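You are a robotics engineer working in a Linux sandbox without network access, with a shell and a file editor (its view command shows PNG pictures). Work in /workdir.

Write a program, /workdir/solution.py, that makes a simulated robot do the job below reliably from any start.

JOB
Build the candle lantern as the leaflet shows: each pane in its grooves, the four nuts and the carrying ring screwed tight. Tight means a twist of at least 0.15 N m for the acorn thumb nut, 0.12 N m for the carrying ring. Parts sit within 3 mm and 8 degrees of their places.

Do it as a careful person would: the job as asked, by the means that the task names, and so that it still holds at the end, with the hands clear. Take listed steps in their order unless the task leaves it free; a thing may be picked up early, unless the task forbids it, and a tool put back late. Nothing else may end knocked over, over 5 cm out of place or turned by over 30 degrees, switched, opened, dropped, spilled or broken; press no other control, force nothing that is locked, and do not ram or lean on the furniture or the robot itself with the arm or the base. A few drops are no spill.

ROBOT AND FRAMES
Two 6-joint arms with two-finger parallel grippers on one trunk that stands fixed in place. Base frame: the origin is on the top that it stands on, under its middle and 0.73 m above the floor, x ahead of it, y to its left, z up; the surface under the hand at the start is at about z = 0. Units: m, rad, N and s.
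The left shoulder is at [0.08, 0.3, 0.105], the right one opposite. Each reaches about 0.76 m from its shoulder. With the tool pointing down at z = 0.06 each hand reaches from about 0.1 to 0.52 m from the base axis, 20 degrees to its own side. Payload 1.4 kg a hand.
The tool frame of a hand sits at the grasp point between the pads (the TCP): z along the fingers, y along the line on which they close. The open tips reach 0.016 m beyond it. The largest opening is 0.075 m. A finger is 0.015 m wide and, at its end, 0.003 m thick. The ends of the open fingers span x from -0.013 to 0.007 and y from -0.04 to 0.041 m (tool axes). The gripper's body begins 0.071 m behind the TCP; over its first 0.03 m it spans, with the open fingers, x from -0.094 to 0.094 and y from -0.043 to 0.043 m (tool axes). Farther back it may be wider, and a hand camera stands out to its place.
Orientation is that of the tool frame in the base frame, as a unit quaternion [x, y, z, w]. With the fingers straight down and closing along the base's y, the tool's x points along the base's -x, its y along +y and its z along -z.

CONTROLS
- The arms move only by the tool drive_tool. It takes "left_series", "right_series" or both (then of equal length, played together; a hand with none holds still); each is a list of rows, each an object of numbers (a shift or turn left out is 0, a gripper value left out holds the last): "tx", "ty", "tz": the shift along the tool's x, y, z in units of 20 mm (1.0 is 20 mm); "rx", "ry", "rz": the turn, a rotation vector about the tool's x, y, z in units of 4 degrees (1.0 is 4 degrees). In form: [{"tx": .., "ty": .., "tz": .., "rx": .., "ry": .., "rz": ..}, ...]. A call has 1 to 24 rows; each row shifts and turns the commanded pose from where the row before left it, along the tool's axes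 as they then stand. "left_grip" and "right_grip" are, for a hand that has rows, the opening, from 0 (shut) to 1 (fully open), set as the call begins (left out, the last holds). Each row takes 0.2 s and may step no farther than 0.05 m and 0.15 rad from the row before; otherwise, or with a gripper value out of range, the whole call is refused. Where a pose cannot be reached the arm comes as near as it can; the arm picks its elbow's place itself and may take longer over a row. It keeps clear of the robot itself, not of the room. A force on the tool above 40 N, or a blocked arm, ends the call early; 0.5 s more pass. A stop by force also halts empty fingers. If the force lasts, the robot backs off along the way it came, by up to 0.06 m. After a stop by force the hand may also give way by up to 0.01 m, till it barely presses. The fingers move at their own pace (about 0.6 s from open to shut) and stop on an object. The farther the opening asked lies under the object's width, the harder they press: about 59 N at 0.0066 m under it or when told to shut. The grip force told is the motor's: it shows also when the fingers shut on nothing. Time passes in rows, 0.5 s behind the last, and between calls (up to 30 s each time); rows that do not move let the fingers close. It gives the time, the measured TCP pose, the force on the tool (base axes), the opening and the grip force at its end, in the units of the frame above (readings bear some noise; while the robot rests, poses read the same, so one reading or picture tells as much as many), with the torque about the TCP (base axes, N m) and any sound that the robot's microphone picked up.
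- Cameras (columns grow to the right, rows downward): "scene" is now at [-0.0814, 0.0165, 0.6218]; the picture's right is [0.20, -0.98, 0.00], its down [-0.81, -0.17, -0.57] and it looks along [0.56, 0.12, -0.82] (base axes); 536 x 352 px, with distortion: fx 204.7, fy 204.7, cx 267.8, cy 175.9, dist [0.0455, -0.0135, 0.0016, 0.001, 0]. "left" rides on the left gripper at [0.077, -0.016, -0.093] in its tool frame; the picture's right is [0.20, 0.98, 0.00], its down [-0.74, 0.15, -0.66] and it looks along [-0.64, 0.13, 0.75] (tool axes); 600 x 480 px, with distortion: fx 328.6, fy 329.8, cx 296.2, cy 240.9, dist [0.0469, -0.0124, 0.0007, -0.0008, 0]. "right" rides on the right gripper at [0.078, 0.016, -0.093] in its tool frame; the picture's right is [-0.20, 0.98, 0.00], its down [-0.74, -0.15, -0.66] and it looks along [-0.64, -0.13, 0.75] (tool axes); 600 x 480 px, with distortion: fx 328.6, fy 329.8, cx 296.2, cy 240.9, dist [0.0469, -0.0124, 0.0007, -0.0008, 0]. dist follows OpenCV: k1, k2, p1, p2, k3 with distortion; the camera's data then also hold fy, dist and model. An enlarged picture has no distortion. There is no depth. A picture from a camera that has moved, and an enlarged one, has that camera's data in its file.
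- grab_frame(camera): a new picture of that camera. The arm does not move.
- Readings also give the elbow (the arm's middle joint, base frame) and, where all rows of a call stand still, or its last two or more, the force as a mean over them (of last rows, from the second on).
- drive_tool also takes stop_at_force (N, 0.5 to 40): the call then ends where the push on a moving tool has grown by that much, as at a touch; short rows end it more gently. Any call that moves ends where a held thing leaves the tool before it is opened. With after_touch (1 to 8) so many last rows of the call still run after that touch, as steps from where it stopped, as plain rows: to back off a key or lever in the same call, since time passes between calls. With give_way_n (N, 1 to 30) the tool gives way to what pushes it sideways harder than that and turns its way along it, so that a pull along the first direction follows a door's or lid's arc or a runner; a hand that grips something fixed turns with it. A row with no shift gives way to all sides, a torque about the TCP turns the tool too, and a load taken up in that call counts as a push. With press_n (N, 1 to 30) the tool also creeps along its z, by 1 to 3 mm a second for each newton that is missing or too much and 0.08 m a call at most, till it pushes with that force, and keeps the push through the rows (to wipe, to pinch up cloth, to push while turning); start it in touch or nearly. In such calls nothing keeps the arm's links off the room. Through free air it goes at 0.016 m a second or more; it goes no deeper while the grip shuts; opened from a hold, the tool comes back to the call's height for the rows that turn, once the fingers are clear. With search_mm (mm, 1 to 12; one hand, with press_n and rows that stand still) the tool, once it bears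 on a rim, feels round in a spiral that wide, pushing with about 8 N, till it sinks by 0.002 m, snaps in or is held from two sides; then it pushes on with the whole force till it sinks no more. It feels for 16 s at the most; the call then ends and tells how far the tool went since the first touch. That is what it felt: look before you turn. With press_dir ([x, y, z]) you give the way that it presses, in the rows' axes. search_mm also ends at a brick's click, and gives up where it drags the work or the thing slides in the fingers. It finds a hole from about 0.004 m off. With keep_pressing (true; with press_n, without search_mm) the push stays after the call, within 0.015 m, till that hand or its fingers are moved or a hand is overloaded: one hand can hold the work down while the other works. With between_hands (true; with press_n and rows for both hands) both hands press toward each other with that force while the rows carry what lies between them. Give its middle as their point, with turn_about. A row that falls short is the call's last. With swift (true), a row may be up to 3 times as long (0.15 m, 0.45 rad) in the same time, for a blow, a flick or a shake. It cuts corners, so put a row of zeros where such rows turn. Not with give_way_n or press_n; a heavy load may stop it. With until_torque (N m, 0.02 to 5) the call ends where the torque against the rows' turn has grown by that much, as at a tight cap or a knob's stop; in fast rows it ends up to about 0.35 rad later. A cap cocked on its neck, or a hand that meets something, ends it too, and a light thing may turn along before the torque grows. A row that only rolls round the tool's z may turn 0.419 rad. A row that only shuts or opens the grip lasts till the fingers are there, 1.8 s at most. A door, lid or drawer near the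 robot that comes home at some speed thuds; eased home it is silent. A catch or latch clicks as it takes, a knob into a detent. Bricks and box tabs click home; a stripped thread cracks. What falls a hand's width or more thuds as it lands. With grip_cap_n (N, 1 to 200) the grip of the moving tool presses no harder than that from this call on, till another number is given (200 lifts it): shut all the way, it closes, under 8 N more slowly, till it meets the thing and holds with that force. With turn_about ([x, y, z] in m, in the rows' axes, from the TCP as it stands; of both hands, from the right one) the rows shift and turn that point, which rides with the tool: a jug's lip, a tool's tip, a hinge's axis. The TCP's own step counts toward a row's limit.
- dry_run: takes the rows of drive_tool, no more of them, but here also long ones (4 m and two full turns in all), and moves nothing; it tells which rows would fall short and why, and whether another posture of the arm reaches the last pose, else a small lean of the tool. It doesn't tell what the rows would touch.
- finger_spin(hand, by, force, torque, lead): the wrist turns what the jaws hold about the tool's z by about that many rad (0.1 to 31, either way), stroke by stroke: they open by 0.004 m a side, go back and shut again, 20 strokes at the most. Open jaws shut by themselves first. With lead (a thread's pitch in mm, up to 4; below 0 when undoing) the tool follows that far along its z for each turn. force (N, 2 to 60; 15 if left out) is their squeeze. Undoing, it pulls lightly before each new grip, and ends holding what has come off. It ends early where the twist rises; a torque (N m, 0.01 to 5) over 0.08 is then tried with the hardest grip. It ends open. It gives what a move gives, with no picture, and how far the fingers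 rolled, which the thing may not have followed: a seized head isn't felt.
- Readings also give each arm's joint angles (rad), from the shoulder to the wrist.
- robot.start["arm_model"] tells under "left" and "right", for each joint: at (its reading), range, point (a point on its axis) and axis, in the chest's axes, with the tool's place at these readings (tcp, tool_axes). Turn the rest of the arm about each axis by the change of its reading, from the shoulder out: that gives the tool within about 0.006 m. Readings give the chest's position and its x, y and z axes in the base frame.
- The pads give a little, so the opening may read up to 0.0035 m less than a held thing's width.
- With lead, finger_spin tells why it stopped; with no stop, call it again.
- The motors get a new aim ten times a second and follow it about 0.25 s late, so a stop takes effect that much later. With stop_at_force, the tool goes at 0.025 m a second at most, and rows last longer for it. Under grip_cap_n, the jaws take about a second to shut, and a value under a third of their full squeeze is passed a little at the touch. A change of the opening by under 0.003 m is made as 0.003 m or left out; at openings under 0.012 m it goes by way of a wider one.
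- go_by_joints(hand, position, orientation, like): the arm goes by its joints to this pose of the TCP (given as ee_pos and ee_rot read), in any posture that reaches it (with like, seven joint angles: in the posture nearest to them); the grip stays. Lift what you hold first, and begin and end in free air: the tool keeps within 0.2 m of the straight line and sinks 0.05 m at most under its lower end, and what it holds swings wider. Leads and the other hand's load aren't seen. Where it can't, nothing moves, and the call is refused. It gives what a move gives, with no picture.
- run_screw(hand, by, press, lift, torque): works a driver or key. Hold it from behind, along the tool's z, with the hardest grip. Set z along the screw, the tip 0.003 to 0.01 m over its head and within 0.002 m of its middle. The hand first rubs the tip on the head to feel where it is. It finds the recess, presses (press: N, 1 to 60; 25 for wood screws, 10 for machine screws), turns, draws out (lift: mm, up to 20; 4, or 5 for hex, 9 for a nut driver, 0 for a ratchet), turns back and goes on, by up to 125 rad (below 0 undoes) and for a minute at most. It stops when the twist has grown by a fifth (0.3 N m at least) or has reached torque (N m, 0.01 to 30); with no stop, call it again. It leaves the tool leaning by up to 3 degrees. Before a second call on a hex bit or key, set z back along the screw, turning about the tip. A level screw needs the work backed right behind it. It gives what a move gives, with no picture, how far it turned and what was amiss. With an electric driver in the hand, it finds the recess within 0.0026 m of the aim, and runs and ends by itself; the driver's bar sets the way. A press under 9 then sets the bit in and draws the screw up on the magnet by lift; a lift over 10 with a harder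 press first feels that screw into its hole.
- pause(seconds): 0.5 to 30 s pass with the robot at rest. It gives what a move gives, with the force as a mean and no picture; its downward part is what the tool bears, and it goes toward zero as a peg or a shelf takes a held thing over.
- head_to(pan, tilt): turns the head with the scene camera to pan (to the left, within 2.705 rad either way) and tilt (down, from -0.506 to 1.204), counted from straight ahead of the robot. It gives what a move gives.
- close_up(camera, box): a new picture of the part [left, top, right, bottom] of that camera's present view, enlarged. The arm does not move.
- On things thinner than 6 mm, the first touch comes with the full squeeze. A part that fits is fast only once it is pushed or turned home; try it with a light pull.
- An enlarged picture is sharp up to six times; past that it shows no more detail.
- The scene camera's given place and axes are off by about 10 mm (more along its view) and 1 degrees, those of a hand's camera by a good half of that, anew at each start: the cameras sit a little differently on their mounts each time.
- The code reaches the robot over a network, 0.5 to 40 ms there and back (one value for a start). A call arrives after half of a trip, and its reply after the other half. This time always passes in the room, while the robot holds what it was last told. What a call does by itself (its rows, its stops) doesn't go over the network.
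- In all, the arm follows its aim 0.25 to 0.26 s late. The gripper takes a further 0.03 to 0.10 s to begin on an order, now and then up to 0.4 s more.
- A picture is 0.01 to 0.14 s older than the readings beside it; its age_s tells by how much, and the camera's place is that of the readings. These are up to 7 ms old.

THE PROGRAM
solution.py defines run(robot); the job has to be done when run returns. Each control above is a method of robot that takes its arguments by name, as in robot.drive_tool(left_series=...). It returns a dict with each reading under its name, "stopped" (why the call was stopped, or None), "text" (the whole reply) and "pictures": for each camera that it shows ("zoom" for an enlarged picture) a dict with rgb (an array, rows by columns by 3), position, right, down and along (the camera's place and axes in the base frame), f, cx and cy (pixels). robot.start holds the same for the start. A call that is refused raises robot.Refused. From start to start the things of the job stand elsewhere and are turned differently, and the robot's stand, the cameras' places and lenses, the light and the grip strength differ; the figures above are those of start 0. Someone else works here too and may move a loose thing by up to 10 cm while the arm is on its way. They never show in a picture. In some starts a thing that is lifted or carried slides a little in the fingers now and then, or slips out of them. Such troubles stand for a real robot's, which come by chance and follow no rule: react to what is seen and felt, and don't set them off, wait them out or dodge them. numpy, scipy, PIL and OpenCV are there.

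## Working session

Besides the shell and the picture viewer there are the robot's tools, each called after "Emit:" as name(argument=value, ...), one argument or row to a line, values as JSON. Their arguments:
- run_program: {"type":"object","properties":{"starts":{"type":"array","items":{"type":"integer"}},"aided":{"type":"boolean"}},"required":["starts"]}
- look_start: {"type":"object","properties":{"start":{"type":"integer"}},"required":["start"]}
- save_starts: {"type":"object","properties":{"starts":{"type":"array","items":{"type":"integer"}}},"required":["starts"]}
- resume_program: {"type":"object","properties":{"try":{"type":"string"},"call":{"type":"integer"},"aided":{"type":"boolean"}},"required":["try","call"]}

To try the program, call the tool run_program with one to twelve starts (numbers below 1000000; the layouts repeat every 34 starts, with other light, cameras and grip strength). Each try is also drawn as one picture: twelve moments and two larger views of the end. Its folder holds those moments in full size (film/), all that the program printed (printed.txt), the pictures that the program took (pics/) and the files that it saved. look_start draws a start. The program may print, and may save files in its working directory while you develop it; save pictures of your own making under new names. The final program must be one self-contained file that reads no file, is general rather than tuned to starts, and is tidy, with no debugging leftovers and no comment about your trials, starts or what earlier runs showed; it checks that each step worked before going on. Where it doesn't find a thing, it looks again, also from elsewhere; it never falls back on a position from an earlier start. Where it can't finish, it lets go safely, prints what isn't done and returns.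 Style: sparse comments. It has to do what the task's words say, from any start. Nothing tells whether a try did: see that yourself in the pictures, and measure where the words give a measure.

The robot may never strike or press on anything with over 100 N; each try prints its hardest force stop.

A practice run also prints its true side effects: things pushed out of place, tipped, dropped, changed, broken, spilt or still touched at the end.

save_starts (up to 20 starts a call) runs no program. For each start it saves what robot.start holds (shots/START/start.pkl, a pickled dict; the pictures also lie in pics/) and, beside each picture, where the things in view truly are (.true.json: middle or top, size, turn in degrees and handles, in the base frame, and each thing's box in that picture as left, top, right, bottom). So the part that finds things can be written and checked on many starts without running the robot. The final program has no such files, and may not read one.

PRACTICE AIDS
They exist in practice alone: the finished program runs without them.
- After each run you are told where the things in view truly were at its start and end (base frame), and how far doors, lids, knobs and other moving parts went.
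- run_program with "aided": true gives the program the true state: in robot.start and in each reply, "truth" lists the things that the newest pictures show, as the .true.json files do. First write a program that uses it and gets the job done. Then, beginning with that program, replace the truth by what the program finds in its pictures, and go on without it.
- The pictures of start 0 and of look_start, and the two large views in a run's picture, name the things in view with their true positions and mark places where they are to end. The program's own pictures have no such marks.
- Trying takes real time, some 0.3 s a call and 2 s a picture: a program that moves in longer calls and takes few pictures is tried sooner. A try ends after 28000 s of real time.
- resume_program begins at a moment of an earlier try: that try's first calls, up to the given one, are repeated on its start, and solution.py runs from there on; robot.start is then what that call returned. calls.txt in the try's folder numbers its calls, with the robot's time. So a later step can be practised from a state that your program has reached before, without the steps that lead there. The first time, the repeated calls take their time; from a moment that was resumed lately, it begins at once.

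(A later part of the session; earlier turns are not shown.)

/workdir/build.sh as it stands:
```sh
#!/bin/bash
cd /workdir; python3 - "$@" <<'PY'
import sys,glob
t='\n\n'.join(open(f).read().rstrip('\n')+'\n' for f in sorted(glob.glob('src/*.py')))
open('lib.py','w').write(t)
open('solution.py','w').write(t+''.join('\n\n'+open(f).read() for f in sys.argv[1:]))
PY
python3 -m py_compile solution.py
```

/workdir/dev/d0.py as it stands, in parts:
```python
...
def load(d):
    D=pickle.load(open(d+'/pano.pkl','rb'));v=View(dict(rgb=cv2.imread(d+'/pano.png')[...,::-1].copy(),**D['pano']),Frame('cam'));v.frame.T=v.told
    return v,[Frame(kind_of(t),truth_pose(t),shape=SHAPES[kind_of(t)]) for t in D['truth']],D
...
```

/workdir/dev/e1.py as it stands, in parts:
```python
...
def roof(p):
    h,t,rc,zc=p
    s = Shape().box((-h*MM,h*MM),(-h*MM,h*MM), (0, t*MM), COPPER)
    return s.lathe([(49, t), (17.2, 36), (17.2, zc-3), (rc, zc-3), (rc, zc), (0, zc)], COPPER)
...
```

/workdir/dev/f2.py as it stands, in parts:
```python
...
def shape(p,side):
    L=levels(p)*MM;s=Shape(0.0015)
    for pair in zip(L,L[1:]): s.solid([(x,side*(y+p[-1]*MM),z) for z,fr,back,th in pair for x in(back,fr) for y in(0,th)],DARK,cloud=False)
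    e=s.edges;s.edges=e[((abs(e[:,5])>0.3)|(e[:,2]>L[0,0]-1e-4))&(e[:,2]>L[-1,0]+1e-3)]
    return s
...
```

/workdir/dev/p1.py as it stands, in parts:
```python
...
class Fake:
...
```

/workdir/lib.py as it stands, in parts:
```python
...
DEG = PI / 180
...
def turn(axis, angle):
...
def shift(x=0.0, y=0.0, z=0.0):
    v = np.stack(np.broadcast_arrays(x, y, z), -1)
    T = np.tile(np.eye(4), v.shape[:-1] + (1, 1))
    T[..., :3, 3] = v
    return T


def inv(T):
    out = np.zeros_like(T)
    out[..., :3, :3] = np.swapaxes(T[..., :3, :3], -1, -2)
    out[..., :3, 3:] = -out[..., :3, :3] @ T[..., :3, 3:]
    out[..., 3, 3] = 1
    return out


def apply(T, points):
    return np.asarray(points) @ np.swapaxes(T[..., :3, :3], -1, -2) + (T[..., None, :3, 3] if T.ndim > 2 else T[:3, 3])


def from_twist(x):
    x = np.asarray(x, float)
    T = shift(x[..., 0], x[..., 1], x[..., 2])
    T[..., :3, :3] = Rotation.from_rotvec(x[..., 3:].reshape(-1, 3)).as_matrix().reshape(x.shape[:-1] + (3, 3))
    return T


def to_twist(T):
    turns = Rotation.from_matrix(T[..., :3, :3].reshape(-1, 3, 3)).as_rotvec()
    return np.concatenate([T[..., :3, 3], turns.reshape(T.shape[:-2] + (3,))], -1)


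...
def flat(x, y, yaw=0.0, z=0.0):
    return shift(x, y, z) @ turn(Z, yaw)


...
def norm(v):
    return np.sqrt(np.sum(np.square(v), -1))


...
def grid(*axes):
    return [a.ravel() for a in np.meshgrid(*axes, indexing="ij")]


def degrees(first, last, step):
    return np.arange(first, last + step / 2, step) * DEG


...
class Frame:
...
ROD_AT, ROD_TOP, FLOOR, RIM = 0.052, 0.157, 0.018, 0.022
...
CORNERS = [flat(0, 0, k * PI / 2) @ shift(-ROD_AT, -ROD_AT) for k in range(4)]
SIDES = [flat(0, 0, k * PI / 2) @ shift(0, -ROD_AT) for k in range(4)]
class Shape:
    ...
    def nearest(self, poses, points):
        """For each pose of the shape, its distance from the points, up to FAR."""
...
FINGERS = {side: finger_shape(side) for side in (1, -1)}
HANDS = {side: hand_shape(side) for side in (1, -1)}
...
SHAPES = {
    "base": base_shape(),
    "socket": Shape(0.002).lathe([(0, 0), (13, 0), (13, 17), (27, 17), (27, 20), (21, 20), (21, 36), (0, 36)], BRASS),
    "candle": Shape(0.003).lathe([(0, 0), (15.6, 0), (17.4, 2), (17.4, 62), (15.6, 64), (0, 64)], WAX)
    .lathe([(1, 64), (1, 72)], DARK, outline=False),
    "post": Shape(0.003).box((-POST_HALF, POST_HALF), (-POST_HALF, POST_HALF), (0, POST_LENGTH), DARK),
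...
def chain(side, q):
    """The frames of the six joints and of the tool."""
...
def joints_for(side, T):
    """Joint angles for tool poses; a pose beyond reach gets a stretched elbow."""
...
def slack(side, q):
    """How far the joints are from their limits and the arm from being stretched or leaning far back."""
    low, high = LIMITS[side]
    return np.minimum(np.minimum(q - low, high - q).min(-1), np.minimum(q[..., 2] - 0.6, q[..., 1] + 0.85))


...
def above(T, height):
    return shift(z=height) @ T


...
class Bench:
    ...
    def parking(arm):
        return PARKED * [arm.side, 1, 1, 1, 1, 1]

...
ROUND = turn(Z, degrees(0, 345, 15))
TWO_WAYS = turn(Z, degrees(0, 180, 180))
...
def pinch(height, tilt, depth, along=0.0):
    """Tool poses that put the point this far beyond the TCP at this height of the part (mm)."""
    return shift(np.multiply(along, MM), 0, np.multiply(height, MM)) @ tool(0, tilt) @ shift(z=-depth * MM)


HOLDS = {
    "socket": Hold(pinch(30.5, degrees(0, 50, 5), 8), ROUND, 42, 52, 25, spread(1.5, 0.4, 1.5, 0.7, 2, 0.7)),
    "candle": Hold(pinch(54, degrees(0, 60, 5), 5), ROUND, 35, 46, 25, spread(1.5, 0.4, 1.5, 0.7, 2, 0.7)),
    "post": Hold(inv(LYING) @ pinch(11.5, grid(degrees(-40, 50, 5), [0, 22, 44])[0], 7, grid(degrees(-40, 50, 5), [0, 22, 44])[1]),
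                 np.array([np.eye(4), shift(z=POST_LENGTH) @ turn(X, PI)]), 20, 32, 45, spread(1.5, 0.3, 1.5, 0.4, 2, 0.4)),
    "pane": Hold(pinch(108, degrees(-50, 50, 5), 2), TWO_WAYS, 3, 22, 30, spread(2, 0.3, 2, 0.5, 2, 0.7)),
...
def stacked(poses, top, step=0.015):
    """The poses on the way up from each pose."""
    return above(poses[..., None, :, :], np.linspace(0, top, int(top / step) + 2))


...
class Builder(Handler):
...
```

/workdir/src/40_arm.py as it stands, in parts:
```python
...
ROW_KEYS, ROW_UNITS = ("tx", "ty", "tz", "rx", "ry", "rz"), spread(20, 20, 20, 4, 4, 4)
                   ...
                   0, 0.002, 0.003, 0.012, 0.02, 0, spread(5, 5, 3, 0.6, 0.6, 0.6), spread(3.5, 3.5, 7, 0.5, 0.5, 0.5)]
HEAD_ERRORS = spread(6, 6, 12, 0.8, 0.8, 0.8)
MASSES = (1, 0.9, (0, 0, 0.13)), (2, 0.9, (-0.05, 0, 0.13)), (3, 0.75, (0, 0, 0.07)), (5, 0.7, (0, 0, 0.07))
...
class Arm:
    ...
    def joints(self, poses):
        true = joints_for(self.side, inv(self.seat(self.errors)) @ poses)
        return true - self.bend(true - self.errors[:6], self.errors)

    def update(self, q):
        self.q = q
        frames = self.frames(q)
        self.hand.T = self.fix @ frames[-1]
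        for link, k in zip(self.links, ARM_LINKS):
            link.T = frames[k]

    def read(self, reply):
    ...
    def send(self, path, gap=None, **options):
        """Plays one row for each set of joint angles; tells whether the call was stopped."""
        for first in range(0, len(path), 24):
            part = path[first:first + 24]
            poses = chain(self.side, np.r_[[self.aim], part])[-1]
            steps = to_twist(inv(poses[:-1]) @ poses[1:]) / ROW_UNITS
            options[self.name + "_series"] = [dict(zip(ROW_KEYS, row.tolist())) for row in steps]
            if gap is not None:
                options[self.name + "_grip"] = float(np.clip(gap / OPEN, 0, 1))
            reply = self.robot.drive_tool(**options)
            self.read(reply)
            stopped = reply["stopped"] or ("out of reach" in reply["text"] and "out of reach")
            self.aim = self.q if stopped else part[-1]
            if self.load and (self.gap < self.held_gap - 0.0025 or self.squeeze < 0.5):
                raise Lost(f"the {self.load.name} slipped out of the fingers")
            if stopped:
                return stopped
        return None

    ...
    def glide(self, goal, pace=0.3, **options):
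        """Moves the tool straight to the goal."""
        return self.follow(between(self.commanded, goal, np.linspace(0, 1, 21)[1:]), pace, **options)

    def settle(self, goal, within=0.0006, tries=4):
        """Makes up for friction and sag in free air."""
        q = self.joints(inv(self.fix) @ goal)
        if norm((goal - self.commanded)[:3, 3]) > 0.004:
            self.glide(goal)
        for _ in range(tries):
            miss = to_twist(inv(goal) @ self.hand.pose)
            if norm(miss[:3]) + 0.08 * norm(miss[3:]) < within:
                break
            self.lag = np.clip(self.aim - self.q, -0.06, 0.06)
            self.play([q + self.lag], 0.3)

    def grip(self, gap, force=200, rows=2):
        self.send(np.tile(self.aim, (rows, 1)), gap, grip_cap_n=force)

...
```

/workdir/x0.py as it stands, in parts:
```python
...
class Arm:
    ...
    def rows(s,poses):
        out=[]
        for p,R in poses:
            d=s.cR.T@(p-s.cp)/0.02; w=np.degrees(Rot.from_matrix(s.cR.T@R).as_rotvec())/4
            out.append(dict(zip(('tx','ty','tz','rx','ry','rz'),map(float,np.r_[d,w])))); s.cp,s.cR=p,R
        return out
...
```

```bash
cd /workdir && python3 - <<'EOF'
import re
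p='src/40_arm.py';s=open(p).read()
s=s.replace('''            poses = chain(self.side, np.r_[[self.aim], part])[-1]
            steps = to_twist(inv(poses[:-1]) @ poses[1:]) / ROW_UNITS
            options[self.name + "_series"] = [dict(zip(ROW_KEYS, row.tolist())) for row in steps]
''','''            pose, rows = chain(self.side, self.aim)[-1], []
            for goal in chain(self.side, np.array(part))[-1]:
                step = to_twist(inv(pose) @ goal).round(4)  # the controller's resolution
                rows.append(dict(zip(ROW_KEYS, (step / ROW_UNITS).tolist())))
                pose = pose @ from_twist(step)
            options[self.name + "_series"] = rows
''')
s=s.replace("self.aim = self.q if stopped else part[-1]","self.aim = self.q if stopped else joints_for(self.side, pose)")
a=s.index("    def settle(");b=s.index("    def grip(")
s=s[:a]+'''    def settle(self, goal, within=0.0008, tries=3):
        """Goes to the goal through free air and makes up for friction and sag."""
        if norm(to_twist(inv(goal) @ self.commanded) * REACH) > within / 2:
            self.glide(goal)
        for attempt in range(tries):
            miss = norm(to_twist(inv(goal) @ self.hand.pose) * REACH)
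            if miss < within:
                break
            self.lag += (0.9 if miss > 0.002 else 0.55) * (self.aim - self.q - self.lag)
            self.send([self.joints(inv(self.fix) @ goal) + self.lag])

'''+s[b:]
s=s.replace('''HEAD_ERRORS =''','''REACH = np.array([1, 1, 0.6, 0.08, 0.08, 0.04])
HEAD_ERRORS =''')
open(p,'w').write(s)
EOF
./build.sh
cat > dev/p2.py <<'EOF'
from p1 import *
b=Builder(Fake(10))
for a in b.arms:a.update(b.parking(a));a.aim=a.q
b.base=Frame('base',shape=SHAPES['base'])
F=lambda n,T:Frame(n,T,b.base,SHAPES[n])
core=[b.base,F('socket',shift(z=FLOOR)),F('candle',shift(z=FLOOR+.02))]
posts=[F('post',above(c,FLOOR)) for c in CORNERS];panes=[F('pane',above(c,FLOOR)) for c in SIDES];roof=F('roof',shift(z=.143))
nuts=[F('nut',above(c,.146)) for c in CORNERS]
def free(ways,things,gap,m=.005):
    P=np.vstack([apply(f.pose,f.shape.cloud) for f in things]);T=ways.reshape(-1,4,4)
    r=[HANDS[1].nearest(T,P)-.002,HANDS[-1].nearest(T,P)-.002,apply(T,HANDS[1].corners)[...,2].min(1)-.002]+[FINGERS[s].nearest(shift(z=.008)@T@shift(y=s*gap/2),P) for s in(1,-1)]
    return ways[np.min(r,0).reshape(len(ways),-1).min(1)>m]
def strokes(seat,grips,span,hs,step=15):
    st=degrees(0,345,step);A=turn(Z,st[:,None]+np.linspace(0,span*DEG,5))
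    W=above(seat,np.array(hs))[None,None,:,None]@A[:,None,None]@grips[None,:,None,None]
    return W.reshape(-1,len(hs)*5,4,4)
ops={}
for k in range(4):
    oth=lambda L:[p for i,p in enumerate(L) if i!=k]
    ops['post%d'%k]=free(stacked((posts[k].T@ROUND[::2])[:,None]@HOLDS['post'].grips[24::2],.153,.05).reshape(-1,5,4,4),core+oth(posts),.032)
    ops['spin%d'%k]=free(strokes(posts[k].T,pinch(115,degrees(0,50,10),6),90,[0,.03],90),core+oth(posts),.036)
    ops['pane%d'%k]=free(stacked((panes[k].T@TWO_WAYS)[:,None]@HOLDS['pane'].grips,.133,.04).reshape(-1,5,4,4),core+posts+oth(panes),.012,.002)
    ops['nut%d'%k]=free(strokes(nuts[k].T,pinch(14,degrees(10,60,10),6),80,[0,.025]),[roof]+oth(nuts),.032)
ops['ring']=free(strokes(shift(z=.204),pinch(38,degrees(20,60,10),4),90,[0,.025]),[roof]+nuts,.05)
print({k:len(v) for k,v in ops.items()})
xs=np.arange(.14,.41,.03);ys=np.arange(-.18,.13,.03);yaws=degrees(0,80,10)
R={}
for n,W in ops.items():
    R[n]=np.zeros((2,len(xs),len(ys),len(yaws)))
    for i,x in enumerate(xs):
        for j,y in enumerate(ys):
            for a,side in enumerate((1,-1)):
                q=joints_for(side,flat(x,y,yaws)[:,None,None]@W);sl=slack(side,q).min(-1);sl[abs(np.diff(q,axis=-2)).max((-1,-2))>1.5]=-1
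                R[n][a,i,j]=sl.max(1) if len(W) else -1
pickle.dump((xs,ys,yaws,R),open('/tmp/maps.pkl','wb'))
EOF
cat > dev/p3.py <<'EOF'
import pickle,numpy as np
xs,ys,yaws,R=pickle.load(open('/tmp/maps.pkl','rb'))
g=lambda n,a:np.min([ (R[k].max(0) if a is None else R[k][a]) for k in R if k.startswith(n)],0)
M={'postL':g('post',0),'post':g('post',None),'spin':g('spin',None),'spinL':g('spin',0),'paneR':g('pane',1),'nut':g('nut',None),'ring':g('ring',None)}
M['all']=np.min([M[k] for k in('postL','spin','paneR','nut','ring')],0)
c=lambda v:'.' if v<.05 else str(min(9,int(v*20)))
for n,m in M.items():
    print(n,' '*3,' '.join('%-9.2f'%y for y in ys))
    for i,x in enumerate(xs):
        if n in('all','paneR','nut') or i%2==0: print('  x %.2f '%x,' '.join(''.join(c(v) for v in m[i,j]) for j in range(len(ys))))
EOF
cd dev && time PYTHONPATH=.. python3 p2.py && python3 p3.py
```

```text
Traceback (most recent call last):
  File "/workdir/dev/p2.py", line 1, in <module>
    from p1 import *
  File "/workdir/dev/p1.py", line 1, in <module>
    from d0 import *
  File "/workdir/dev/d0.py", line 1, in <module>
    from util import *
  File "/workdir/dev/util.py", line 2, in <module>
    from lib import *
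  File "/workdir/lib.py", line 14, in <module>
    import cv2
ModuleNotFoundError: No module named 'cv2'

real	0m0.061s
user	0m0.045s
sys	0m0.015s
```

```bash
cd /workdir && echo $PYTHONPATH; head -3 dev/util.py; time python3 dev/p2.py && python3 dev/p3.py
```

```text
import sys; sys.path.insert(0,'/workdir')
from lib import *
import pickle
{'post0': 6, 'spin0': 26, 'pane0': 28, 'nut0': 99, 'post1': 6, 'spin1': 26, 'pane1': 28, 'nut1': 99, 'post2': 6, 'spin2': 26, 'pane2': 28, 'nut2': 100, 'post3': 6, 'spin3': 26, 'pane3': 28, 'nut3': 99, 'ring': 120}
postL     -0.18     -0.15     -0.12     -0.09     -0.06     -0.03     0.00      0.03      0.06      0.09      0.12     
  x 0.14  .1....... ......... ......... ......... ......... ......... ......... ......... ......... ......... .........
  x 0.20  ......... ......... ......... ......... ......... ......... ......... ......... ......... ......... .........
  x 0.26  ..1...... ......... ......... ......... ......... ......... ......... ......... ......... ......... .........
  x 0.32  ......... ...1..... ......... ......... ......... ......... ......... ......... ......... ......... .........
  x 0.38  ......... ......... ....1.... ....1.... ......... ......... ......... ......... ......... ......... .........
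post     -0.18     -0.15     -0.12     -0.09     -0.06     -0.03     0.00      0.03      0.06      0.09      0.12     
  x 0.14  .1....... ......... ......... ......... ......... ......... ......... ......... ......... ......... .........
  x 0.20  ......... ......... ......... ......... ......... 2........ 3........ 2........ ......... ......... .........
  x 0.26  ..1...... 1........ .3....... .32....1. 132..1.13 2321.1114 442222224 24111.123 131.1..23 ..1....23 ........3
  x 0.32  2....1..3 52.1..2.2 441...212 463.2.242 575212253 5553.3255 656322365 55523.355 535221257 4242.2.36 4212...14
  x 0.38  41...5247 62..14446 741.14646 763.14646 7741.3667 7763.2677 777411477 77762.367 77663.147 764641.36 764641.14
spin     -0.18     -0.15     -0.12     -0.09     -0.06     -0.03     0.00      0.03      0.06      0.09      0.12     
  x 0.14  ......... ......... ......... ......... ..11..... ......... ......... ......... ......11. ......... .........
  x 0.20  ......... ......... .1....... .11...... ......... ......... 1........ ......... ......... .......11 ........1
  x 0.26  .......11 1.......1 ......... ......... ......... ......... ......... ......... ......... ......... .........
  x 0.32  ......... ......... ......... ......... ......... ......... ......... ......... ......... ......... .........
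  x 0.38  ......... ......... ......... ......... ......... ......... ......... ......... ......... ......... .........
spinL     -0.18     -0.15     -0.12     -0.09     -0.06     -0.03     0.00      0.03      0.06      0.09      0.12     
  x 0.14  ......... ......... ......... ......... ......... ......... ......... ......... ......11. ......... .........
  x 0.20  ......... ......... ......... ......... ......... ......... ......... ......... ......... .......11 ........1
  x 0.26  ......... ......... ......... ......... ......... ......... ......... ......... ......... ......... .........
  x 0.32  ......... ......... ......... ......... ......... ......... ......... ......... ......... ......... .........
  x 0.38  ......... ......... ......... ......... ......... ......... ......... ......... ......... ......... .........
paneR     -0.18     -0.15     -0.12     -0.09     -0.06     -0.03     0.00      0.03      0.06      0.09      0.12     
  x 0.14  ......... ......... ......... ......... ...1..... ..13..... ..141.... ...41.... ...41.... ...31.... .........
  x 0.17  ......... ......... ......... ..1...... ..3...... ..31..... ..33..... ..24..... ..14..... ...4..... .........
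  x 0.20  ......... ......... ......... .2....... .22...... .13...... .151..... ..41..... ..32..... ...1..... .........
  x 0.23  ......... ......... 2........ 12....... .4....... .42...... .33...... .14...... ..4...... ..1...... .........
  x 0.26  ......... ........2 2.......1 31....... 33....... 14....... .41...... .32...... ..2...... ......... .........
  x 0.29  .......2. .......13 1.......3 4.......2 41....... 33....... 14....... .4....... ......... ......... .........
  x 0.32  .......4. .......22 .......14 2.......3 4.......2 41....... 21....... .1....... ......... ......... .........
  x 0.35  ......24. .......42 .......24 1.......5 2.......3 4........ 3........ ......... ......... ......... .........
  x 0.38  ......33. .......51 .......32 .......14 ........3 ......... ......... ......... ......... ......... .........
nut     -0.18     -0.15     -0.12     -0.09     -0.06     -0.03     0.00      0.03      0.06      0.09      0.12     
  x 0.14  ......... ......... ......... 232211122 354544434 465655554 455556665 446555565 335344444 122121233 .11......
  x 0.17  ......... ......... .....111. 332211123 444434343 555555454 565656565 455546464 333334353 122211132 .2111....
  x 0.20  ......... .....1... 111111221 322122223 434333233 556454444 665555654 554545553 333323342 232222211 .22211...
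  x 0.23  ....12... 111112111 111222211 222222333 444233333 554443435 555655644 655343543 443333432 233332222 113222221
  x 0.26  111122111 112222311 222223322 222333333 443333364 554536665 664556666 655534434 545333333 323333333 222333222
  x 0.29  222223111 222333322 233333322 333334343 433335653 544655555 554545465 455455534 345563333 333333333 333333233
  x 0.32  233333222 333334433 333333533 333356533 333564534 535554445 533534455 534354555 344555653 335656333 333663333
  x 0.35  333464333 343365333 333655333 355555423 446454412 434442333 523321344 421233545 343435556 434546466 333555543
  x 0.38  336553343 356464233 365544235 354534213 144333... 32311.... 3.......3 2.....324 ...214345 .23334454 224354555
ring     -0.18     -0.15     -0.12     -0.09     -0.06     -0.03     0.00      0.03      0.06      0.09      0.12     
  x 0.14  ......... ......... ......... ......... ......... ......... ......... ......... ......... ......... .........
  x 0.20  ......... ......... ......... ......... ......... ......... ......... ......... ......... ......... .........
  x 0.26  ......... ......... ......... ......... ......... ......... ......... ......... ......... ......... .........
  x 0.32  ......... ......... ......... ..1..1..1 ......... ......... ......... ......... ......... .1..1..1. .........
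  x 0.38  ......... ......... ......... ......... ......... ......... ......... ......... ......... ......... .........
all     -0.18     -0.15     -0.12     -0.09     -0.06     -0.03     0.00      0.03      0.06      0.09      0.12     
  x 0.14  ......... ......... ......... ......... ......... ......... ......... ......... ......... ......... .........
  x 0.17  ......... ......... ......... ......... ......... ......... ......... ......... ......... ......... .........
  x 0.20  ......... ......... ......... ......... ......... ......... ......... ......... ......... ......... .........
  x 0.23  ......... ......... ......... ......... ......... ......... ......... ......... ......... ......... .........
  x 0.26  ......... ......... ......... ......... ......... ......... ......... ......... ......... ......... .........
  x 0.29  ......... ......... ......... ......... ......... ......... ......... ......... ......... ......... .........
  x 0.32  ......... ......... ......... ......... ......... ......... ......... ......... ......... ......... .........
  x 0.35  ......... ......... ......... ......... ......... ......... ......... ......... ......... ......... .........
  x 0.38  ......... ......... ......... ......... ......... ......... ......... ......... ......... ......... .........
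real	0m6.572s
user	0m5.747s
sys	0m0.165s
```

```bash
cd /workdir && python3 - <<'EOF'
s=open('dev/p2.py').read()
a=s.index("ops={}");b=s.index("print({k")
s=s[:a]+'''ops={};Q=turn(Z,degrees(0,270,90))
for k in range(4):
    oth=lambda L:[p for i,p in enumerate(L) if i!=k]
    h,t=grid([85,100,113],degrees(20,65,5))
    ops['post%d'%k]=free(stacked((posts[k].T@Q)[:,None]@pinch(h,t,2),.147,.05).reshape(-1,4,4,4),core+oth(posts),.030)
    h,t,al=grid([98,110],degrees(25,60,5),[0,15])
    ops['pane%d'%k]=free(stacked((panes[k].T@TWO_WAYS)[:,None]@pinch(h,t,2,al),.131,.04).reshape(-1,5,4,4),core+posts+oth(panes),.010,.004)
    ops['nut%d'%k]=free(strokes(nuts[k].T,pinch(14,degrees(10,60,10),6),75,[0,.016]),[roof]+oth(nuts),.032)
ops['ring']=free(strokes(shift(z=.204),pinch(7,degrees(35,70,5),10),60,[0,.016]),[roof]+nuts,.036,.002)
ops['roof']=free(stacked((roof.T@ROUND)[:,None]@pinch(59.5,degrees(15,50,5),0),.025,.03).reshape(-1,2,4,4),core+posts,.05)
print(sorted(set(tilt2(w[0]) for w in ops['ring'])),sorted(set(tilt2(w[0]) for w in ops['pane0'])))
'''+s[b:]
s=s.replace("def strokes","tilt2=lambda T:round(float(np.arccos(-T[2,2])/DEG))\ndef strokes")
open('dev/p2.py','w').write(s)
s=open('dev/p3.py').read()
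a=s.index("M={");b=s.index("c=lambda")
s=s[:a]+'''M={'postR':g('post',1),'post':g('post',None),'paneR':g('pane',1),'pane':g('pane',None),'nut':g('nut',None),'nutR':g('nut',1),'ring':g('ring',None),'roof':g('roof',None)}
M['all']=np.min([M[k] for k in('post','pane','nut','ring')],0)
'''+s[b:]
s=s.replace("if n in('all','paneR','nut') or i%2==0","if n in('all',) or (i%2==0 and i)")
open('dev/p3.py','w').write(s)
EOF
time python3 dev/p2.py && python3 dev/p3.py
```

```text
[35, 40, 45, 50, 55, 60, 65, 70] [25, 30, 35, 40, 45, 50, 55]
{'post0': 72, 'pane0': 46, 'nut0': 100, 'post1': 72, 'pane1': 46, 'nut1': 100, 'post2': 72, 'pane2': 46, 'nut2': 100, 'post3': 72, 'pane3': 46, 'nut3': 100, 'ring': 192, 'roof': 192}
postR     -0.18     -0.15     -0.12     -0.09     -0.06     -0.03     0.00      0.03      0.06      0.09      0.12     
  x 0.20  ......... ......... ...11111. 1.1122322 2..234543 2..124443 1...13443 .....1332 ......... ......... .........
  x 0.26  .12221... 11223211. .23344321 .12344431 ..1344431 ...134321 ....1331. ......... ......... ......... .........
  x 0.32  2444421.1 1345431.. .234432.. ..23432.. ...2331.. .....1... ......... ......... ......... ......... .........
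  x 0.38  23432.... .2332.... ..131.... ......... ......... ......... ......... ......... ......... ......... .........
post     -0.18     -0.15     -0.12     -0.09     -0.06     -0.03     0.00      0.03      0.06      0.09      0.12     
  x 0.20  ......... ......1.. ...11123. 1.1122442 333344564 553445565 776444467 556554435 346544333 12442211. ..32111..
  x 0.26  .122231.. 11224432. 123344372 234554474 534554476 653444347 883344338 674344435 567445543 247445543 127344332
  x 0.32  4554421.3 4555431.3 3455432.4 3444432.8 6344431.9 923331..8 952....25 98..13332 69.134443 38.234444 34.234554
  x 0.38  34432.... 44432.... 33331.... 2331..... 31......1 6.......1 9........ 61....... 31......1 2.....133 3....1333
paneR     -0.18     -0.15     -0.12     -0.09     -0.06     -0.03     0.00      0.03      0.06      0.09      0.12     
  x 0.20  ......... 1........ 12....... .42...... .44...... .462..... .383..... .274..... ..65..... ..44..... .........
  x 0.26  .......22 2.......4 5.......3 63......2 55....... 472...... 274...... .65...... .45...... ..3...... .........
  x 0.32  ......262 .......55 3......37 5......16 72......4 74......2 65....... 25....... .3....... ......... .........
  x 0.38  ......561 ......383 .......65 2......47 3......17 4.......4 3........ ......... ......... ......... .........
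pane     -0.18     -0.15     -0.12     -0.09     -0.06     -0.03     0.00      0.03      0.06      0.09      0.12     
  x 0.20  12233.... 133345... 1345666.. .4556784. .4678896. .48899972 138999983 .27999884 ..6988764 ..4876554 1..666543
  x 0.26  35665..32 556676.15 6777886.5 678999964 589999994 689999996 679999997 669999998 549999998 646999987 65.688777
  x 0.32  ..463.462 .48984275 389999567 699999959 999999998 999999998 999999999 989999999 989999999 695999999 376599998
  x 0.38  .....3561 ...441783 ..4796595 227999787 359999979 479999999 399999999 499999997 397999995 278799972 .5956974.
nut     -0.18     -0.15     -0.12     -0.09     -0.06     -0.03     0.00      0.03      0.06      0.09      0.12     
  x 0.20  ....11... ...11221. 111122334 542233356 663455566 775566777 776677777 767766677 656555466 535333244 113322111
  x 0.26  222235522 223335622 333356643 555666665 666667776 665777677 876676677 677676666 667776666 556666655 334665333
  x 0.32  566667745 655677666 567777675 667676766 757776756 756766565 754655466 755566467 765767568 666767657 557677766
  x 0.38  777676666 676666655 576756556 466655454 556454332 53443...2 5221...25 5....3236 523345436 445455645 565565755
nutR     -0.18     -0.15     -0.12     -0.09     -0.06     -0.03     0.00      0.03      0.06      0.09      0.12     
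  x 0.20  ....1.... ...11111. 111122221 222233332 333355555 665556666 656567777 655656676 544545464 1....1141 .........
  x 0.26  222222222 223332222 333355333 555666655 666666666 665677676 555566666 445454645 ....21422 ......... .........
  x 0.32  566665545 655655666 567777655 667676766 556676756 454656555 343545443 .....3... ......... ......... .........
  x 0.38  767676666 666666555 565756556 455655454 424454332 ....3.... ......... ......... ......... ......... .........
ring     -0.18     -0.15     -0.12     -0.09     -0.06     -0.03     0.00      0.03      0.06      0.09      0.12     
  x 0.20  999999999 999999999 999999999 999999999 999999999 999999999 999999999 999999999 999999999 999999999 999999999
  x 0.26  999999999 999999999 999999999 999999999 999999999 999999999 999999999 999999999 999999999 999999999 999999999
  x 0.32  999999999 999999999 999999999 999999999 999999999 999999999 999999999 999999999 999999999 999999999 999999999
  x 0.38  999999999 999999999 999999999 999999999 999999999 999999999 999999999 999999999 999999999 999999999 999999999
roof     -0.18     -0.15     -0.12     -0.09     -0.06     -0.03     0.00      0.03      0.06      0.09      0.12     
  x 0.20  999999999 999999999 999999999 999999999 999999999 999999999 999999999 999999999 999999999 999999999 999999999
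  x 0.26  999999999 999999999 999999999 999999999 999999999 999999999 999999999 999999999 999999999 999999999 999999999
  x 0.32  999999999 999999999 999999999 999999999 999999999 999999999 999999999 999999999 999999999 999999999 999999999
  x 0.38  999999999 999999999 999999999 999999999 999999999 999999999 999999999 999999999 999999999 999999999 999999999
all     -0.18     -0.15     -0.12     -0.09     -0.06     -0.03     0.00      0.03      0.06      0.09      0.12     
  x 0.14  ......... ......... ......... .....11.. ..1.2222. ..323442. ..354453. ..244323. ..2222.1. ...11.... .........
  x 0.17  ......... ......... ......... ...11222. .1122333. .1444555. .15544551 ..5554441 ..3332211 ..22211.. .........
  x 0.20  ......... ......... ...1112.. ..112234. .3334456. .43445562 136444463 .26554434 ..6544333 ..432211. ...2111..
  x 0.23  ....1.... ..1112... .112234.1 22233545. 324455462 363455474 453444435 347455436 326455442 2.5453322 .1.432211
  x 0.26  .1222.... 112234.1. 1233443.2 234554464 534554474 653444346 673344337 664344435 547445543 246445543 12.344332
  x 0.29  .2344.1.1 334543.31 345544334 344554356 634444346 833443227 772333327 872234433 664344443 365345544 343344554
  x 0.32  ..443.1.2 .455431.3 3455432.4 3444432.6 6344431.6 723331..5 752....25 75..13332 66.134443 36.234444 34.234554
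  x 0.35  ...3.1..1 ..4432..2 244432..4 344432..5 53331...5 611.....4 63......3 64.....11 55...1333 35..23444 24..23444
  x 0.38  ......... ...32.... ..331.... 2231..... 31......1 4.......1 3........ 4........ 31......1 2.....132 .....133.
real	0m6.387s
user	0m6.100s
sys	0m0.137s
```

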